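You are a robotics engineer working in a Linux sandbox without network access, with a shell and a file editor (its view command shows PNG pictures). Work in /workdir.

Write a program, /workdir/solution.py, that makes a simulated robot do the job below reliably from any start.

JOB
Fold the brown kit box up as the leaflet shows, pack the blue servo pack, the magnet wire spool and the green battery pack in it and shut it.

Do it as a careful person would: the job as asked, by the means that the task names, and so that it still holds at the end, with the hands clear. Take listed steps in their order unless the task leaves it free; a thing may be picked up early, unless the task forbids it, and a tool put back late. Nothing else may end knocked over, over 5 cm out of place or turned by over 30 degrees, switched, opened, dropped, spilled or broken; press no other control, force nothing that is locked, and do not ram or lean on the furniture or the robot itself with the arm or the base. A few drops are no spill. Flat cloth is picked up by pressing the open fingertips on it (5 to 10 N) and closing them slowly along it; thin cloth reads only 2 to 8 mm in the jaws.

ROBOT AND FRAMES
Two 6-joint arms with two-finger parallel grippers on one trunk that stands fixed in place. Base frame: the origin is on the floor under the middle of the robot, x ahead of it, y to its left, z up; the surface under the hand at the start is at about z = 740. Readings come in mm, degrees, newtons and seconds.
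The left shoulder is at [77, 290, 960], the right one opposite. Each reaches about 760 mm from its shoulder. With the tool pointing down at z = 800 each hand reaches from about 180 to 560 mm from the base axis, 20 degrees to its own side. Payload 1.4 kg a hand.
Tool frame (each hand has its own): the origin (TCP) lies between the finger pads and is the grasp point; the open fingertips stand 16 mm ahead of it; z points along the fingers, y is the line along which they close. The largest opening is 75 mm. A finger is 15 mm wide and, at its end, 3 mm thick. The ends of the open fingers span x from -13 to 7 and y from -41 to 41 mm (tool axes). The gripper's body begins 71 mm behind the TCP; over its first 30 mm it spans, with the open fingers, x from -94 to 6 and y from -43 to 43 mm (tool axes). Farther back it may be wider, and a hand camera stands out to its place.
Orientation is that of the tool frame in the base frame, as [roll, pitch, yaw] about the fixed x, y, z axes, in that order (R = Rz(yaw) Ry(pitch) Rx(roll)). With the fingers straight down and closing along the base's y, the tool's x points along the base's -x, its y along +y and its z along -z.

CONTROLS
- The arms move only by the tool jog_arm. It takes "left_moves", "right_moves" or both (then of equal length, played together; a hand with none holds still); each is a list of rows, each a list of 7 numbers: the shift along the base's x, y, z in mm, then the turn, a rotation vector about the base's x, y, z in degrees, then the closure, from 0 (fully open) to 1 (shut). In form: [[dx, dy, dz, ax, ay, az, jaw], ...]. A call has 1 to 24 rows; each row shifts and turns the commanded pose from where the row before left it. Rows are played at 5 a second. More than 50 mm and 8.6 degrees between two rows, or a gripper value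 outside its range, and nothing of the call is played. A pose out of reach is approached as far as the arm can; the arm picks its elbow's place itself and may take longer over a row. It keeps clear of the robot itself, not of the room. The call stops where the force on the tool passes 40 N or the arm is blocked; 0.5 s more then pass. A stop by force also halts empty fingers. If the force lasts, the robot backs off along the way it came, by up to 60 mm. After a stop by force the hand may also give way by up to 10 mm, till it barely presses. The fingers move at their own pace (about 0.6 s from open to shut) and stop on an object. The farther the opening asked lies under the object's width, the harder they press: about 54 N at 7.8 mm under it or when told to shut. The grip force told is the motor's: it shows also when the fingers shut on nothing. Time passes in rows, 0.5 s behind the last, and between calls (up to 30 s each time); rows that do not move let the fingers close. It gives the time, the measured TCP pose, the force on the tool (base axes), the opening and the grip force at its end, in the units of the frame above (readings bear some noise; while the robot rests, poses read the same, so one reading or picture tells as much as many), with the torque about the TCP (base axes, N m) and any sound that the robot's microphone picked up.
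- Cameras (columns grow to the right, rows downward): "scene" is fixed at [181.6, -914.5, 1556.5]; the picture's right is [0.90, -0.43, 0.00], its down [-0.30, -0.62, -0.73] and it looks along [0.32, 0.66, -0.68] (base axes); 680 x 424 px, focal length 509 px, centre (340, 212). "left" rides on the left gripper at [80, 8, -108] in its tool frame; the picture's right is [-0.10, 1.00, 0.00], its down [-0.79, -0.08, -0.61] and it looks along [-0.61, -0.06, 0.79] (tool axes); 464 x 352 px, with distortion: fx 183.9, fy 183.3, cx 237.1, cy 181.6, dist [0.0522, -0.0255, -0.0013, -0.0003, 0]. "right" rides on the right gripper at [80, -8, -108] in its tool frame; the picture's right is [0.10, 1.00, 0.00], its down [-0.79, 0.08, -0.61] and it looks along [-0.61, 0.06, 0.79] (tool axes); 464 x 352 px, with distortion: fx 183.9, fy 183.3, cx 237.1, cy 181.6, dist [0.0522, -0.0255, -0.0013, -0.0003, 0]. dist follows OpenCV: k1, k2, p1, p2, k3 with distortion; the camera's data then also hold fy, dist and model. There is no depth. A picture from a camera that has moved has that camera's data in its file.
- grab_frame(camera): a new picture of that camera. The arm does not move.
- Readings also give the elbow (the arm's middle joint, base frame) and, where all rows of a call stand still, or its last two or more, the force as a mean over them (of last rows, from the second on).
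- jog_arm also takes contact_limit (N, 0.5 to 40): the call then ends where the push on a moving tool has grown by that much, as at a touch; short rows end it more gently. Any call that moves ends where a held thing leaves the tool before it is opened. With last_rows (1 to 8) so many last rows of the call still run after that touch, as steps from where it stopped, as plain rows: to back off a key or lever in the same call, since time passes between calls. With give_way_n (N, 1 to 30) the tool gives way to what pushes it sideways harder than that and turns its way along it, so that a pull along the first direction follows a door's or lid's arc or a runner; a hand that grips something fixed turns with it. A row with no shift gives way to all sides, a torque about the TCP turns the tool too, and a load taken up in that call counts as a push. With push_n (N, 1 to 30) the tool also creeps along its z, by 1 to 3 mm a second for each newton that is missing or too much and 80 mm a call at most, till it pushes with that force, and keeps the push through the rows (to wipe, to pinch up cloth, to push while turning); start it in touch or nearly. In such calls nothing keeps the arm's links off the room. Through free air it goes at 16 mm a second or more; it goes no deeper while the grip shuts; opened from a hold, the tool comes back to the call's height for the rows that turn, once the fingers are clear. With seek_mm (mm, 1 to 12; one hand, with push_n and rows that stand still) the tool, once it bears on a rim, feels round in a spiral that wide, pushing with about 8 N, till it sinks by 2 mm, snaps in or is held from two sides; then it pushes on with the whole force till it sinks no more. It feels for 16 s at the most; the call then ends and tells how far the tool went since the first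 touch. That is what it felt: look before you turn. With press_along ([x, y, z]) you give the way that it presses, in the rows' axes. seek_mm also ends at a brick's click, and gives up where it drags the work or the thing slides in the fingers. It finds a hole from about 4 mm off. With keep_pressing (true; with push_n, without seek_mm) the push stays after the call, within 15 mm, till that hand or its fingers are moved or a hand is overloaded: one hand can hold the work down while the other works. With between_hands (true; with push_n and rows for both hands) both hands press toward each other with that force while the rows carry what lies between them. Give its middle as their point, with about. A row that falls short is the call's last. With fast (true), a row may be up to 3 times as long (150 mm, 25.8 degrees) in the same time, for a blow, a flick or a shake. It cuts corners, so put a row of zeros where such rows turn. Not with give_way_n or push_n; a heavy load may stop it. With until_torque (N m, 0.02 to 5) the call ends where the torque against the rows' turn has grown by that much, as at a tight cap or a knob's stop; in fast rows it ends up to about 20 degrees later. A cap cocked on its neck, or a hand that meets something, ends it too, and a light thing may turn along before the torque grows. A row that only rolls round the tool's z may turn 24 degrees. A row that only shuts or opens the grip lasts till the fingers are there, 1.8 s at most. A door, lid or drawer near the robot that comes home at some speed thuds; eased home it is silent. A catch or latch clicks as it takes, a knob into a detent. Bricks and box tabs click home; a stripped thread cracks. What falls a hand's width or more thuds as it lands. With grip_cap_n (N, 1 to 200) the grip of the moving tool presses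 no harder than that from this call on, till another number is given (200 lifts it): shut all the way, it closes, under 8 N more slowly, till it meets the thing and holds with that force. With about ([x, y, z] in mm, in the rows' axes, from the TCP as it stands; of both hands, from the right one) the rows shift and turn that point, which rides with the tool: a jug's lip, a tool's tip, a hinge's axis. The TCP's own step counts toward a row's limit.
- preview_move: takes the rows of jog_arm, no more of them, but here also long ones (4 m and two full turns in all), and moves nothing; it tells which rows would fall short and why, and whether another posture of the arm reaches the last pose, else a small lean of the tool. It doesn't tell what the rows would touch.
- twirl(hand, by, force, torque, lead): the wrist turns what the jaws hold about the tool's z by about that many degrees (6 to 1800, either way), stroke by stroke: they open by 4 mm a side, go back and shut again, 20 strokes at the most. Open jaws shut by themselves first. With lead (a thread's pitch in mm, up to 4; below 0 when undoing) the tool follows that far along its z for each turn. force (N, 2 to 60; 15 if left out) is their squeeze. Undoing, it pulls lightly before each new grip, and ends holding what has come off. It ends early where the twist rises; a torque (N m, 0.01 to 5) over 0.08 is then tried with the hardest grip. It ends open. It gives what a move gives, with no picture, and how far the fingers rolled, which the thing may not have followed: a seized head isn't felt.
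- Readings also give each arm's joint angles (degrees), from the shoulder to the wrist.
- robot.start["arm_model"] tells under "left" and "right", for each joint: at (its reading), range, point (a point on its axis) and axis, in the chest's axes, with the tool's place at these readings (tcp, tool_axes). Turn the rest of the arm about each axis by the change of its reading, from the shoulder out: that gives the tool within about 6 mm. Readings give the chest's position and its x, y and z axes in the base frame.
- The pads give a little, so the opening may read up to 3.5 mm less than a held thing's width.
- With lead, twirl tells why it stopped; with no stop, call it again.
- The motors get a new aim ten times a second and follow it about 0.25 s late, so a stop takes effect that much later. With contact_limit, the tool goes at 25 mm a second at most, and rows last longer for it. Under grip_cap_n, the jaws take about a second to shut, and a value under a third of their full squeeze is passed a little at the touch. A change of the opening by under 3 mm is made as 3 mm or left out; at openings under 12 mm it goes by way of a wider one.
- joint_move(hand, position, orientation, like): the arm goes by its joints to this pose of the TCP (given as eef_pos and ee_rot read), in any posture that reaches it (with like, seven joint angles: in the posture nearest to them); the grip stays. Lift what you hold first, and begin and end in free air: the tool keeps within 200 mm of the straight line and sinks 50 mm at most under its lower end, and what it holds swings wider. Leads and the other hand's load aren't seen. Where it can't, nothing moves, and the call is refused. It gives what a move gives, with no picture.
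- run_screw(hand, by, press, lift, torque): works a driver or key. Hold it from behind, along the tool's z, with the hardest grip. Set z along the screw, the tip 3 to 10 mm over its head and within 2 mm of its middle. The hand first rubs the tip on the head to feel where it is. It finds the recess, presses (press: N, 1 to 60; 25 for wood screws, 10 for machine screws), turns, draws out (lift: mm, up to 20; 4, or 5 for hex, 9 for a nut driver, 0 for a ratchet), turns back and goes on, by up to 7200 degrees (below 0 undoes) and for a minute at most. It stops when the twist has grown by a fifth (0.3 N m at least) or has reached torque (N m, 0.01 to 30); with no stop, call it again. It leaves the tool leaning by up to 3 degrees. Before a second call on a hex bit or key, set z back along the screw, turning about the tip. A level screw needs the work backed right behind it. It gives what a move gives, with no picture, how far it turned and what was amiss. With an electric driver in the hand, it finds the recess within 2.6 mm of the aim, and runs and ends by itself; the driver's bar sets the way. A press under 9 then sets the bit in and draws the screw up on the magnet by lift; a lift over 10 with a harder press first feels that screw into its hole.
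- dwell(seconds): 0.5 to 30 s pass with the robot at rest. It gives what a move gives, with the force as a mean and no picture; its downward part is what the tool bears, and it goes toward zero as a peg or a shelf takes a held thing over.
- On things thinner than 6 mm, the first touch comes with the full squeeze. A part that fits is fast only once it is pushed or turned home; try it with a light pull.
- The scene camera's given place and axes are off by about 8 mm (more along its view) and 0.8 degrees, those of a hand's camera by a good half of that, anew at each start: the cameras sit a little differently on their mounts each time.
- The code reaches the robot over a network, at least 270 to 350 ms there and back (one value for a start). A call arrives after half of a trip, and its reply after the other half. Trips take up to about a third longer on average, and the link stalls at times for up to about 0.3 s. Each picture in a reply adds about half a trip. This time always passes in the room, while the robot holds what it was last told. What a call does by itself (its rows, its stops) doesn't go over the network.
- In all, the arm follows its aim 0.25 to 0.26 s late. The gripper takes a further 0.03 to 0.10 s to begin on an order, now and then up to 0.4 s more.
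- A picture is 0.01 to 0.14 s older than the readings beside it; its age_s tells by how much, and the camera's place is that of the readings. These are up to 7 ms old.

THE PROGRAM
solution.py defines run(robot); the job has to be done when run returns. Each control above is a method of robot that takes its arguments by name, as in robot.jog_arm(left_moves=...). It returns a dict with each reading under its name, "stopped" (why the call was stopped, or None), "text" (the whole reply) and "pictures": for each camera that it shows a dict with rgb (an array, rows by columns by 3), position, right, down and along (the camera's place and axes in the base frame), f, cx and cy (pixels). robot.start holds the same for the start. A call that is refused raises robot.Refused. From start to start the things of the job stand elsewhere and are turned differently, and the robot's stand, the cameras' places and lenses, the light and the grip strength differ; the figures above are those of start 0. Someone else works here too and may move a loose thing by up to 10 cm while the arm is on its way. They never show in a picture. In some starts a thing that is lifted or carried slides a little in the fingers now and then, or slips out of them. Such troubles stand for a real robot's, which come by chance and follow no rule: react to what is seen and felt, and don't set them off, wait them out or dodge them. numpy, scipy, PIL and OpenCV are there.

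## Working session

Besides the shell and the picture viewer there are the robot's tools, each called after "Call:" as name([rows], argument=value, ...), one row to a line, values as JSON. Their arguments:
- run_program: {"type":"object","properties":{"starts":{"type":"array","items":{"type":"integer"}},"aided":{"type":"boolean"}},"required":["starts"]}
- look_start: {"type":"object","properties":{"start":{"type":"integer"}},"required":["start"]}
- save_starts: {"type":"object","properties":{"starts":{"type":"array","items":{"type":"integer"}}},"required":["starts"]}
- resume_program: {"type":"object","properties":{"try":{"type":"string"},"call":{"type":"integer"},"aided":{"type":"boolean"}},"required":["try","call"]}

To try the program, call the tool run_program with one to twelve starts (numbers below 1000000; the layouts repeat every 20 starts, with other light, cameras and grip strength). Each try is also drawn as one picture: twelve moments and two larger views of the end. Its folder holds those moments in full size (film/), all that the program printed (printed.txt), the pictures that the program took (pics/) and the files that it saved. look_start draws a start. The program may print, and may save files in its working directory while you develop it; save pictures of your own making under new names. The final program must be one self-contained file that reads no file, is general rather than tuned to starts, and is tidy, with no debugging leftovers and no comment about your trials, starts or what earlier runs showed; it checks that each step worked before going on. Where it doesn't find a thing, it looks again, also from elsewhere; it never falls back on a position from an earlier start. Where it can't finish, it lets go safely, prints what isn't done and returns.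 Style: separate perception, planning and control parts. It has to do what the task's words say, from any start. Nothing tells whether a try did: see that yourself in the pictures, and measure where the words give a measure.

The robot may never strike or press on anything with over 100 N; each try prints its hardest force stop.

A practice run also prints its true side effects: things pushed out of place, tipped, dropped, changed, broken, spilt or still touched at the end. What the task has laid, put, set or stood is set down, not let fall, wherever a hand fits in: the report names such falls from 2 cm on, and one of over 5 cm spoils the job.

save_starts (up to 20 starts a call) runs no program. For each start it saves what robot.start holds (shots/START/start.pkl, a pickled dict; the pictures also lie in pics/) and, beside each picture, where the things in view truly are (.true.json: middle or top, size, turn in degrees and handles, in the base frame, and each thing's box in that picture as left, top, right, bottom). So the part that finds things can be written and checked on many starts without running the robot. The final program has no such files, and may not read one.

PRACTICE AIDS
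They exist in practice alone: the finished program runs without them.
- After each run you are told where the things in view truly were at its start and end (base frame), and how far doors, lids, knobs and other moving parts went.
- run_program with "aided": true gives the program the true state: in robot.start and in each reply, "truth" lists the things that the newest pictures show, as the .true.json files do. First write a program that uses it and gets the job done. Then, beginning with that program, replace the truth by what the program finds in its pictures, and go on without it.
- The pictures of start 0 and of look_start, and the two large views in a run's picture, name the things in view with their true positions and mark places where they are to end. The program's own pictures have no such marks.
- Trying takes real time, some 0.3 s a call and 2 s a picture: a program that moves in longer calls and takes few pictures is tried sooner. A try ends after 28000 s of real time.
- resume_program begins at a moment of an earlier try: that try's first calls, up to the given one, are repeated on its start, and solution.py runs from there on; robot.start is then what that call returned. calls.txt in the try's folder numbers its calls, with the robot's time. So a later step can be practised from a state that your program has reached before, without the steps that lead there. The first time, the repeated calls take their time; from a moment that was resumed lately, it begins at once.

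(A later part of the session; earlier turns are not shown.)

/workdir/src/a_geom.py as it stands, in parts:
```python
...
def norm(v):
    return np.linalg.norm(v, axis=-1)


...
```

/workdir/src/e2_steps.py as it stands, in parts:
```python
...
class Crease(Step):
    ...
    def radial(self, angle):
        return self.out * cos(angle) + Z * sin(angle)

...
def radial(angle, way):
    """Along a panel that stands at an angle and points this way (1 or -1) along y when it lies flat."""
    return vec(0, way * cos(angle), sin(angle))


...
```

```bash
cd /workdir; for r in 61 60; do for d in runs/0${r}_start*; do s=${d##*start}; echo "== $r $s"; python dev/lv.py $r $s | grep -E "wall top|ROLL_OVER|STOP|ABORT" | cut -c1-150 | head -9; done; done 2>&1 | head -70
```

```text
== 61 12
55 STOP ('stopped in row 14 (left hand): the force on the tool passed its limit at 40 N (the readings are from after t
122 ABORT Failed('the near side is not folded')
== 61 15
157 P wall top l 180 0 -0 r24 |l wt 8/11(9) iw -1/-1(8) ffe 88/-1 |l wt 10/11(7) iw 0/-1(7) ffe 88/-1 |l wt 8/11(6) iw -2/-1(7) ffe 88/-1 |l wt 8/11(5
171 P wall top l 180 0 -0 r24 |l wt 19/22(8) iw -1/-0(8) ffe 86/-1 |l wt 19/22(6) iw -1/-0(7) ffe 86/-1 |l wt 19/22(5) iw -2/-0(6) ffe 86/-1 |l wt 19/
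184 P wall top l 180 0 -0 r24 |l wt 26/27(8) iw -3/-0(8) ffe 85/-1 |l wt 27/27(6) iw -2/-0(7) ffe 85/-1 |l wt 26/27(5) iw -4/-0(6) ffe 86/-1 |l wt 25/
196 P wall top l 180 0 -0 r24 |l wt 41/42(8) iw -3/1(8) ffe 85/-1 |l wt 41/42(5) iw -3/1(6) ffe 86/-1 |l wt 42/42(4) iw -2/1(5) ffe 86/-1 |l wt 41/42 
208 P wall top l 180 0 -0 r24 |l wt 61/60(7) iw -1/1(8) ffe 85/-1 |l wt 61/60(5) iw -1/1(6) ffe 86/-1 |l wt 62/60(4) iw -1/1(4) ffe 85/-1 |l iw -1/1 f
218 P wall top l 180 0 -0 r24 |l wt 79/80(7) iw 1/2(8) ffe 84/-1 |l wt 79/80(5) iw 1/2(6) ffe 84/-1 |l wt 81/80(4) iw 3/2(5) ffe 84/-1
238 ROLL_OVER front wall l 0 0 -0 r24 0 |l fw 13/1(10) wt 49/94(10) iw 45/1(8) ffe 84/-1 fbe 82/-1 |l fw 10/1 wt 48/94(7) iw 43/1(6) ffe 85/-1 fbe 82/
261 ROLL_OVER front wall l 0 1 4 r22 7 |l fw 32/1 wt 42/94(9) iw 22/-0(10) ffe 85/-1 fbe 82/-1 |l fw 20/1 wt 44/94(5) iw 31/-0(6) ffe 85/-1 fbe 82/-1
282 ROLL_OVER front wall l 0 1 2 r22 20 |l fw 20/0(4) wt 59/94(11) iw 64/-1(9) ffe 85/-1 fbe 82/-1 |l fw 17/0(4) wt 38/94(7) iw 61/-1(6) ffe 85/-1 fbe
== 61 17
142 P wall top l 180 -12 5 r22 |l wt 3/1(9) iw -1/1(8) |l wt 4/1(6) iw 0/1(7) |l wt 4/1(5) iw 1/1(6) |l wt 5/1(4) iw 2/1(5) |l wt 2/1(4) iw -2/1(4) |l
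156 P wall top l 180 -12 6 r23 |l wt 4/1(10) iw -2/-1(9) |l wt 4/1(7) iw -1/-1(7) |l wt 4/1(5) iw -1/-1(6) |l wt 5/1(4) iw -0/-1(5) |l wt 1/1(4) iw -4
170 P wall top l 180 -0 -0 r24 |l wt 4/2(9) iw -3/-1(9) fs 77/65 |l wt 5/2(7) iw -2/-1(7) fs 73/65 |l wt 4/2(5) iw -2/-1(6) |l wt 2/2(4) iw -4/-1(5) |
184 P wall top l 180 0 0 r24 |l wt 13/2(8) iw -2/13(8) |l wt 14/2(6) iw -1/13(7) |l wt 11/2(5) iw -3/13(6) |l wt 13/2(4) iw -1/13(5) |l wt 14/2(4) iw 
199 P wall top l 180 0 0 r24 |l wt 13/2(8) iw -1/14(9) fs 65/78 |l wt 12/2(6) iw -2/14(7) fs 68/78 |l wt 14/2(5) iw -1/14(6) |l wt 15/2(4) iw 0/14(5) 
213 P wall top l 180 0 0 r24 |l wt 19/3(8) iw -0/20(8) fs 75/66 |l wt 18/3(6) iw -1/20(7) fs 74/66 |l wt 18/3(5) iw -1/20(6) |l wt 17/3(4) iw -1/20(5)
225 P wall top l 180 0 0 r24 |l wt 27/4(8) iw 1/29(8) |l wt 26/4(6) iw 0/29(6) |l wt 26/4(4) iw 0/29(5) |l wt 25/4 iw 0/29(4) |l wt 26/4 iw 1/29
237 P wall top l 180 0 -0 r24 |l wt 39/4(8) iw 3/45(8) |l wt 39/4(5) iw 3/45(6) |l wt 39/4(4) iw 3/45(5)
245 ABORT Failed('the wall top is not folded')
== 61 18
75 STOP ('stopped in row 7 (right hand): the force on the tool passed its limit at 40 N (the readings are from after t
149 P wall top l 180 7 -26 r21 |l wt -1/1(8) iw -1/-1(8) |l wt -0/1(6) iw 1/-1(7) |l wt -0/1(5) iw 1/-1(6) |l wt -3/1(4) iw -2/-1(5) |l wt -1/1(4) iw 
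163 P wall top l 180 7 -26 r21 |l wt 3/8(8) iw 2/-0(8) |l wt 5/8(6) iw 4/-0(7) |l wt 1/8(5) iw 0/-0(6) |l wt 3/8(4) iw 2/-0(5) |l wt 4/8(4) iw 4/-0(4)
177 P wall top l 180 7 -25 r21 |l wt 6/9(8) iw 3/3(8) |l wt 8/9(6) iw 5/3(7) |l wt 5/9(5) iw 2/3(5) |l wt 6/9(4) iw 3/3(5) |l wt 8/9(4) iw 4/3(4) |l i
191 P wall top l 180 7 -24 r21 |l wt 11/11(8) iw 1/4(8) |l wt 10/11(6) iw -0/4(7) |l wt 11/11(5) iw 2/4(5) |l wt 11/11(4) iw 1/4(5) |l wt 12/11(4) iw 
206 P wall top l 180 6 -23 r22 |l wt 14/13(8) iw 3/10(8) fbe 90/-1 |l wt 14/13(6) iw 2/10(6) fbe 90/-1 |l wt 14/13(5) iw 3/10(5) fbe 90/-1 |l wt 15/13
220 P wall top l 180 6 -20 r22 |l wt 27/15(7) iw 4/20(8) fbe 90/-1 |l wt 26/15(6) iw 2/20(7) fbe 90/-1 |l wt 26/15(4) iw 3/20(5) fbe 90/-1 |l wt 25/15
233 P wall top l 180 7 -21 r22 |l wt 44/28(8) iw 5/25(8) fbe 90/-1 |l wt 43/28(5) iw 4/25(6) fbe 90/-1 |l wt 44/28(4) iw 6/25(4) fbe 90/-1 |l wt 44/28
243 P wall top l 180 7 -20 r22 |l wt 68/49(7) iw 12/33(8) |l wt 68/49(5) iw 12/33(6) fbe 90/-1 |l wt 69/49(4) iw 13/33(4) fbe 90/-1 |r iw 12/33(4) fbe
== 60 1
== 60 10
== 60 12
50 ABORT Stopped('stopped in row 10 (left hand): the force on the tool passed its limit at 40 N (the readings are from after the stop); the commanded 
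== 60 17
64 ABORT Stopped('stopped in row 4 (left hand): the force on the tool passed its limit at 40 N (the readings are from after the stop); the commanded p
== 60 18
57 ABORT Stopped('stopped in row 8 (right hand): the force on the tool passed its limit at 40 N (the readings are from after the stop); the commanded 
== 60 3
== 60 6
== 60 9
```

```bash
cd /workdir; cat > /tmp/g.py <<'EOF'
import glob
exec(''.join(open(f).read() for f in sorted(glob.glob('/workdir/src/*.py'))))
R=lambda a:radial(a,1)
for w,c,d,l in ((60,75,12,42),(66,92,11,42),(73,102,11,40),(80,111,11,28),(85,126,10,14),(88,146,8,3),(90,162,3,0),(90,178,6,8)):
    h=vec(0,74.5,CARD/2); co=h+49.2*R(w); wt=min(.6*c,85); iwh=co+6.6*R(w+wt); e=iwh+45.7*R(w+c); tip=e-d*R(w+c)-CARD/2*R(w+c+90)
    dd=R(-l); n=-R(w+90); g1=(CARD/2-n@(tip-h))/(n@dd); g2=(co+CARD/2*n-tip)@dd; g=max(g1,g2); o=tip+g*dd
    Mwt=min((0.4*wt+7.8)*6,3.8*(c-60)); Miw=(0.4*(c-wt)+7.8)*10.5*(c>125); Fi=max(Mwt/(45.7-d+6.6*cos(c-wt)),Miw/(45.7-d))*R(w+c+90)
    Mi=np.cross(tip-h,Fi)[0]; Mfw=min((0.4*88+7.8)*6,(w-50)*6.8); lev=(o-h)@R(w) if g1>g2 and l>3 else 49; Fo=max(Mfw-Mi,0)/lev*R(w+90)
    print(w,c,d,l,'tip',tip[1:].round(0),'edge',e[1:].round(0),'gap %.0f/%.0f'%(g1,g2),'outer',o[1:].round(0),'Fi %.1f Fo %.1f'%(norm(Fi),norm(Fo)),'in/down',(-(Fi+Fo))[1:].round(1))
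EOF
python /tmp/g.py; grep -n "def box_slabs" -A22 src/d4_table.py
```

```text
60 75 12 42 tip [75. 75.] edge [65. 83.] gap 39/40 outer [105.  48.] Fi 1.4 Fo 0.0 in/down [1. 1.]
66 92 11 42 tip [59. 66.] edge [49. 69.] gap 44/41 outer [92. 37.] Fi 3.0 Fo 0.0 in/down [1.1 2.8]
73 102 11 40 tip [50. 58.] edge [39. 57.] gap 45/37 outer [84. 29.] Fi 4.0 Fo 1.3 in/down [1.6 3.6]
80 111 11 28 tip [43. 48.] edge [33. 45.] gap 42/36 outer [81. 28.] Fi 4.9 Fo 3.5 in/down [2.5 4.2]
85 126 10 14 tip [41. 35.] edge [33. 29.] gap 38/34 outer [78. 26.] Fi 8.2 Fo 5.9 in/down [1.6 6.5]
88 146 8 3 tip [46. 22.] edge [43. 14.] gap 30/30 outer [77. 20.] Fi 9.0 Fo 5.2 in/down [-2.   5.1]
90 162 3 0 tip [53. 11.] edge [54.  8.] gap 22/22 outer [76. 11.] Fi 9.5 Fo 5.8 in/down [-3.3  2.9]
90 178 6 8 tip [65. 11.] edge [66.  5.] gap 11/5 outer [76. 10.] Fi 11.9 Fo 43.3 in/down [31.4  0.4]
70:def box_slabs(frame, angles, panels=ALL_PANELS):
71-    """The standing panels, in layers."""
72-    points = Shape(angles).rim_points()
73-    slabs = []
74-    for low, high in zip((12, 60, 90, 120, 150), (60, 90, 120, 150, 300)):
75-        layers = [points[(RIMS.panel == number) & (points[:, 2] > low)] for number in panels]
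76-        layers = [layer for layer in layers if len(layer)]
77-        if layers:
78-            top = min(np.vstack(layers)[:, 2].max(), high)
79-            slabs.append(Slab(np.any([patch(frame.to_base(layer), 4) for layer in layers], 0), top))
80-    return slabs
81-
82-
83-def find_clutter(views, frame, parts):
84-    """All cells but those of the free stretch of table round the blank.  views are pictures with their eyes."""
85-    blank = Shape(np.zeros(len(PANELS))).rim_points()
86-    blank = np.any([patch(frame.to_base(blank[RIMS.panel == number]), 8) for number in ALL_PANELS], 0)
87-    free = [blank] + [patch(place.origin[None], 56) for place in parts]
88-    for picture, eye in views:
89-        steep = norm(CELLS - eye.place) < 2.6 * (eye.place[2] - TABLE_Z)
90-        free.append(steep & (sample(picture.table * picture.clear, picture.project(eye, CELLS)) > 0.6))
91-    free = cv2.morphologyEx(np.any(free, 0).astype(np.uint8), cv2.MORPH_CLOSE, disc(4))
92-    labels = cv2.connectedComponents(cv2.morphologyEx(free, cv2.MORPH_OPEN, disc(20)))[1]
```

```bash
cd /workdir && wc -l src/* && cat src/a_geom* src/c_box*
```

```text
   123 src/a_geom.py
   103 src/b_kin.py
   151 src/c_box.py
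   107 src/d1_sight.py
   184 src/d2_fit.py
    67 src/d3_calib.py
    93 src/d4_table.py
   143 src/d5_watch.py
   206 src/e1_room.py
   370 src/e2_steps.py
   212 src/f1_ctrl.py
   199 src/f2_hands.py
   398 src/g_job.py
  2356 total
"""Fold the kit box, pack the three parts in it and shut it.

Units are mm, degrees and newtons.  The box frame has its origin on the table under the middle of the box's
floor; its x points to the far side wall and its y to the front (the wall that is rolled over).
"""
import re
from dataclasses import dataclass, field
from functools import reduce

import cv2
import numpy as np
from scipy.optimize import least_squares
from scipy.spatial.transform import Rotation

# =====================================================================================================
# Geometry
# =====================================================================================================

TABLE_Z = 740.0
X, Y, Z = np.eye(3)
ZERO = np.zeros(3)
DOWN = np.diag([-1.0, 1.0, -1.0])


class Failed(Exception):
    """A step of the job could not be done."""


def vec(*values):
    return np.array(values, float)


def cos(angle):
    return np.cos(np.radians(angle))


def sin(angle):
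    return np.sin(np.radians(angle))


def wrap(angle, period=360.0):
    return (angle + period / 2) % period - period / 2


def norm(v):
    return np.linalg.norm(v, axis=-1)


def heading(v):
    return np.degrees(np.arctan2(v[..., 1], v[..., 0]))


def turn(axis, angle=1.0):
    """Rotation matrices for the rotation vectors axis * angle."""
    w = np.asarray(axis, float) * np.asarray(angle, float)[..., None]
    return Rotation.from_rotvec(w.reshape(-1, 3), degrees=True).as_matrix().reshape(w.shape + (3,))


def turn_of(matrix):
    return Rotation.from_matrix(matrix).as_rotvec(degrees=True)


def apply(matrix, v):
    return np.einsum("...ij,...j->...i", matrix, v)


def scaled(v, share):
    return np.asarray(share)[..., None] * v


def ramp(value, low, high):
    return np.clip((value - low) / (high - low), 0, 1)


def tool_axes(yaw, tilt=ZERO):
    """Fingers down and turned by yaw, then the hand's top leant along the level vector tilt by its length."""
    return turn(np.cross(Z, tilt)) @ turn(Z, yaw) @ DOWN


@dataclass
class Frame:
    """A level frame, or a stack of them, given in the base frame."""
    origin: np.ndarray
    yaw: float

    @property
    def axes(self):
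        return turn(Z, self.yaw)

    def to_base(self, p):
        return self.origin + apply(self.axes, p)

    def from_base(self, p):
        return apply(turn(Z, -self.yaw), p - self.origin)

    def carrying(self, local):
        """A frame that is given in this one, in the base frame."""
        return Frame(self.to_base(local.origin), self.yaw + local.yaw)

    def relative(self, other):
        return Frame(self.from_base(other.origin), other.yaw - self.yaw)

    def toward(self, other, share):
        return Frame(self.origin + scaled(other.origin - self.origin, share), self.yaw + share * wrap(other.yaw - self.yaw))

    def apart(self, other):
        """About how far the box's panels lie from where they would be in the other frame."""
        return norm((other.origin - self.origin)[..., :2]) + 2 * abs(wrap(other.yaw - self.yaw))


BASE = Frame(vec(0, 0, TABLE_Z), 0.0)


def search(merit, low, high, count, rounds=4):
    """The best values within bounds and their merit, by sampling ever more narrowly."""
    random = np.random.default_rng(0)
    values = random.uniform(low, high, (2 * count, len(low)))
    for _ in range(rounds):
        merits = merit(values)
        best = values[np.argsort(-merits)[:count // 8]]
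        near = best[random.integers(len(best) // 2, size=count)] + random.normal(size=(count, len(low))) * 0.7 * best.std(0)
        values = np.vstack([best, np.clip(near, low, high)])
    return best[0], merits.max()


# =====================================================================================================
# The box: panels on creases.  A fold angle is 0 on the flat blank and 90 on the finished box.
# =====================================================================================================

CARD = 2.7
SLOT_Y, SLOT_ENDS = 68.0, (28.0, 64.0)


@dataclass(frozen=True)
class Panel:
    """hinge is a point of the crease to the parent, out leads from it into the panel; all on the flat blank."""
    parent: str
    hinge: tuple
    out: tuple
    outline: tuple


def strip(parent, start, end, half_width, half_end=None):
    """A panel across the blank."""
    half_end = half_end or half_width
    return Panel(parent, (0, start), (0, np.sign(end - start)), ((half_width, start), (half_end, end), (-half_end, end), (-half_width, start)))


def side_panels(name, side):
    def panel(parent, hinge, out, *outline):
        return Panel(parent, (side * hinge[0], hinge[1]), (side * out[0], out[1]), tuple((side * x, y) for x, y in outline))

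    wall = name + " side"
    return {wall: panel("floor", (84, 0), (1, 0), (84, -71.2), (133.4, -71.2), (133.4, 71.2), (84, 71.2)),
            name + " front ear": panel(wall, (0, 71.2), (0, 1), (87, 71.2), (131, 71.2), (131, 112), (120, 129.8), (87, 129.8)),
            name + " back ear": panel(wall, (0, -71.2), (0, -1), (87, -71.2), (131, -71.2), (131, -108), (120, -126.4), (87, -126.4)),
            name + " wing": panel("lid", (79.5, 0), (1, 0), (79.5, -128), (93, -135), (107, -151), (121, -176), (121, -240), (79.5, -256))}


PANELS = {"floor": strip(None, -74.5, 74.5, 84), "front wall": strip("floor", 74.5, 123.7, 84),
          "wall top": strip("front wall", 123.7, 130.3, 81), "inner wall": strip("wall top", 130.3, 176, 80.5, 79.5),
          "back wall": strip("floor", -74.5, -123.7, 84), "lid": strip("back wall", -123.7, -262.7, 79.5),
          "flap": strip("lid", -262.7, -302.7, 75, 63), **side_panels("far", 1), **side_panels("near", -1)}
PANEL_NAMES = list(PANELS)
PARENTS = [PANEL_NAMES.index(panel.parent or "floor") for panel in PANELS.values()]
HINGES = vec(*[(*panel.hinge, 0) for panel in PANELS.values()])
HINGE_AXES = np.cross([(*panel.out, 0) for panel in PANELS.values()], Z)


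def panel_numbers(*names):
    return [PANEL_NAMES.index(name) for name in names]


def carried_by(number):
    """A panel and all that hang on it."""
    return [number] + [k for child, parent in enumerate(PARENTS) if parent == number != child for k in carried_by(child)]


def panel_sides(panel):
    """Start, end and outward normal of each side of a panel."""
    corners = vec(*[(*corner, 0) for corner in panel.outline])
    for a, b in zip(corners, np.roll(corners, -1, 0)):
        normal = np.cross(b - a, Z) / norm(b - a)
        yield a, b, normal * np.sign(normal @ (a - corners.mean(0)))


PANEL_BOUNDS = vec(*[([(*normal[:2], -normal @ a) for a, _, normal in panel_sides(panel)] * 2)[:6] for panel in PANELS.values()])


class Rims:
    """Points along the sides of all panels, and on the slots in the floor and their ends.  crease is the panel
    whose fold a point lies on, or 0."""

    def __init__(self, step=7.0):
        sides = [(number, a + (b - a) * share, normal) for number, panel in enumerate(PANELS.values())
                 for a, b, normal in panel_sides(panel) if norm(b - a) > 10
                 for share in np.linspace(0, 1, 2 * round(norm(b - a) / step) + 1)[1::2]]
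        slots = [(0, vec(side * x, SLOT_Y, 1), Y) for side in (-1, 1) for x in np.linspace(*SLOT_ENDS, 7)[1:-1]]
        ends = [(0, vec(side * x, SLOT_Y, 1), side * way * X) for side in (-1, 1) for x, way in zip(SLOT_ENDS, (1, -1))]
        self.panel, self.place, self.normal = map(np.array, zip(*sides, *slots, *ends))
        self.along = np.cross(Z, self.normal)
        self.slot, self.slot_end = (np.repeat([0, 1, 2], [len(sides), len(slots), len(ends)]) == k for k in (1, 2))
        beyond = np.c_[(self.place + self.normal)[:, :2], np.ones(len(self.place))]
        inside = (np.einsum("pkj,nj->npk", PANEL_BOUNDS, beyond) < 0).all(-1)
        self.crease = np.where(inside.any(1), np.maximum(inside.argmax(1), self.panel), 0)


RIMS = Rims()


class Shape:
    """The box with its panels at given fold angles, in the box frame."""

    def __init__(self, angles):
        self.angles = angles
        self.axes, self.origins = turn(HINGE_AXES, angles), np.tile(CARD / 2 * Z, (len(PANELS), 1))
        for k, parent in list(enumerate(PARENTS))[1:]:
            self.axes[k] = self.axes[parent] @ self.axes[k]
            self.origins[k] = self.origins[parent] + (self.axes[parent] - self.axes[k]) @ HINGES[k]

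    def place(self, panels, flat):
        return self.origins[panels] + apply(self.axes[panels], flat)

    def rim_points(self):
        return self.place(RIMS.panel, RIMS.place)

    def first_hit(self, eye, points, skip):
        """How far behind each point its line of sight first meets a panel other than skip."""
        local_eye = apply(np.swapaxes(self.axes, 1, 2), eye - self.origins)
        rays = (points - eye) @ self.axes
        share = -local_eye[:, 2:] / (rays[..., 2] + 1e-9)
        hits = local_eye[:, None, :2] + share[..., None] * rays[..., :2]
        inside = (hits @ np.swapaxes(PANEL_BOUNDS[..., :2], 1, 2) + PANEL_BOUNDS[:, None, :, 2] < 0).all(-1) & (share > 0)
        inside[skip, np.arange(len(points))] = False
        return (np.where(inside, share, 99).min(0) - 1) * norm(points - eye)


@dataclass(frozen=True, eq=False)
class Part:
    """A thing to be packed: its length, width and height, the way that its hue leads off the table's (with the
    span from none to all of it), and its place and heading in the box."""
    name: str
    size: tuple
    hue: tuple
    berth: Frame
    round: bool = False
    bevel: float = 0.0

    def outline(self):
        """Points round its foot, and their outward normals."""
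        if self.round:
            normals = apply(turn(Z, np.arange(0, 360, 15.0)), X)
            return normals * self.size[0] / 2, normals
        sides = [(way * (normal + share * along), way * normal) for normal, along in ((X, Y), (Y, X)) for way in (-1, 1)
                 for share in np.linspace(-0.85, 0.85, 6)]
        places, normals = map(np.array, zip(*sides))
        return places * self.size / 2, normals

    def fits_at(self, place):
        """Whether it lies in the box at this place, clear of where the wings and the flap come down."""
        return (np.abs(place.to_base(self.outline()[0])[:, :2] + (0, 6)) < (78, 68)).all()

    def like(self, place, other):
        """The same place of the part, by the heading that is nearest to another's."""
        return Frame(place.origin, other.yaw + wrap(place.yaw - other.yaw, 180) * (not self.round))

    def span(self, facing):
        """Its width between jaws that are turned to it by this angle."""
        return self.size[0] if facing % 180 else self.size[1]


PARTS = [Part("blue servo pack", (66, 44, 24), ((-1, -0.3), 0.15, 0.55), Frame(vec(-30, -30, CARD), 0)),
         Part("magnet wire spool", (48, 48, 23), ((1, 0), 0.6, 1.0), Frame(vec(-22, 28, CARD), 90), True),
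         Part("green battery pack", (60, 32, 22), ((-0.2, 1), 0.1, 0.4), Frame(vec(40, 0, CARD), 90), bevel=1.5)]
```

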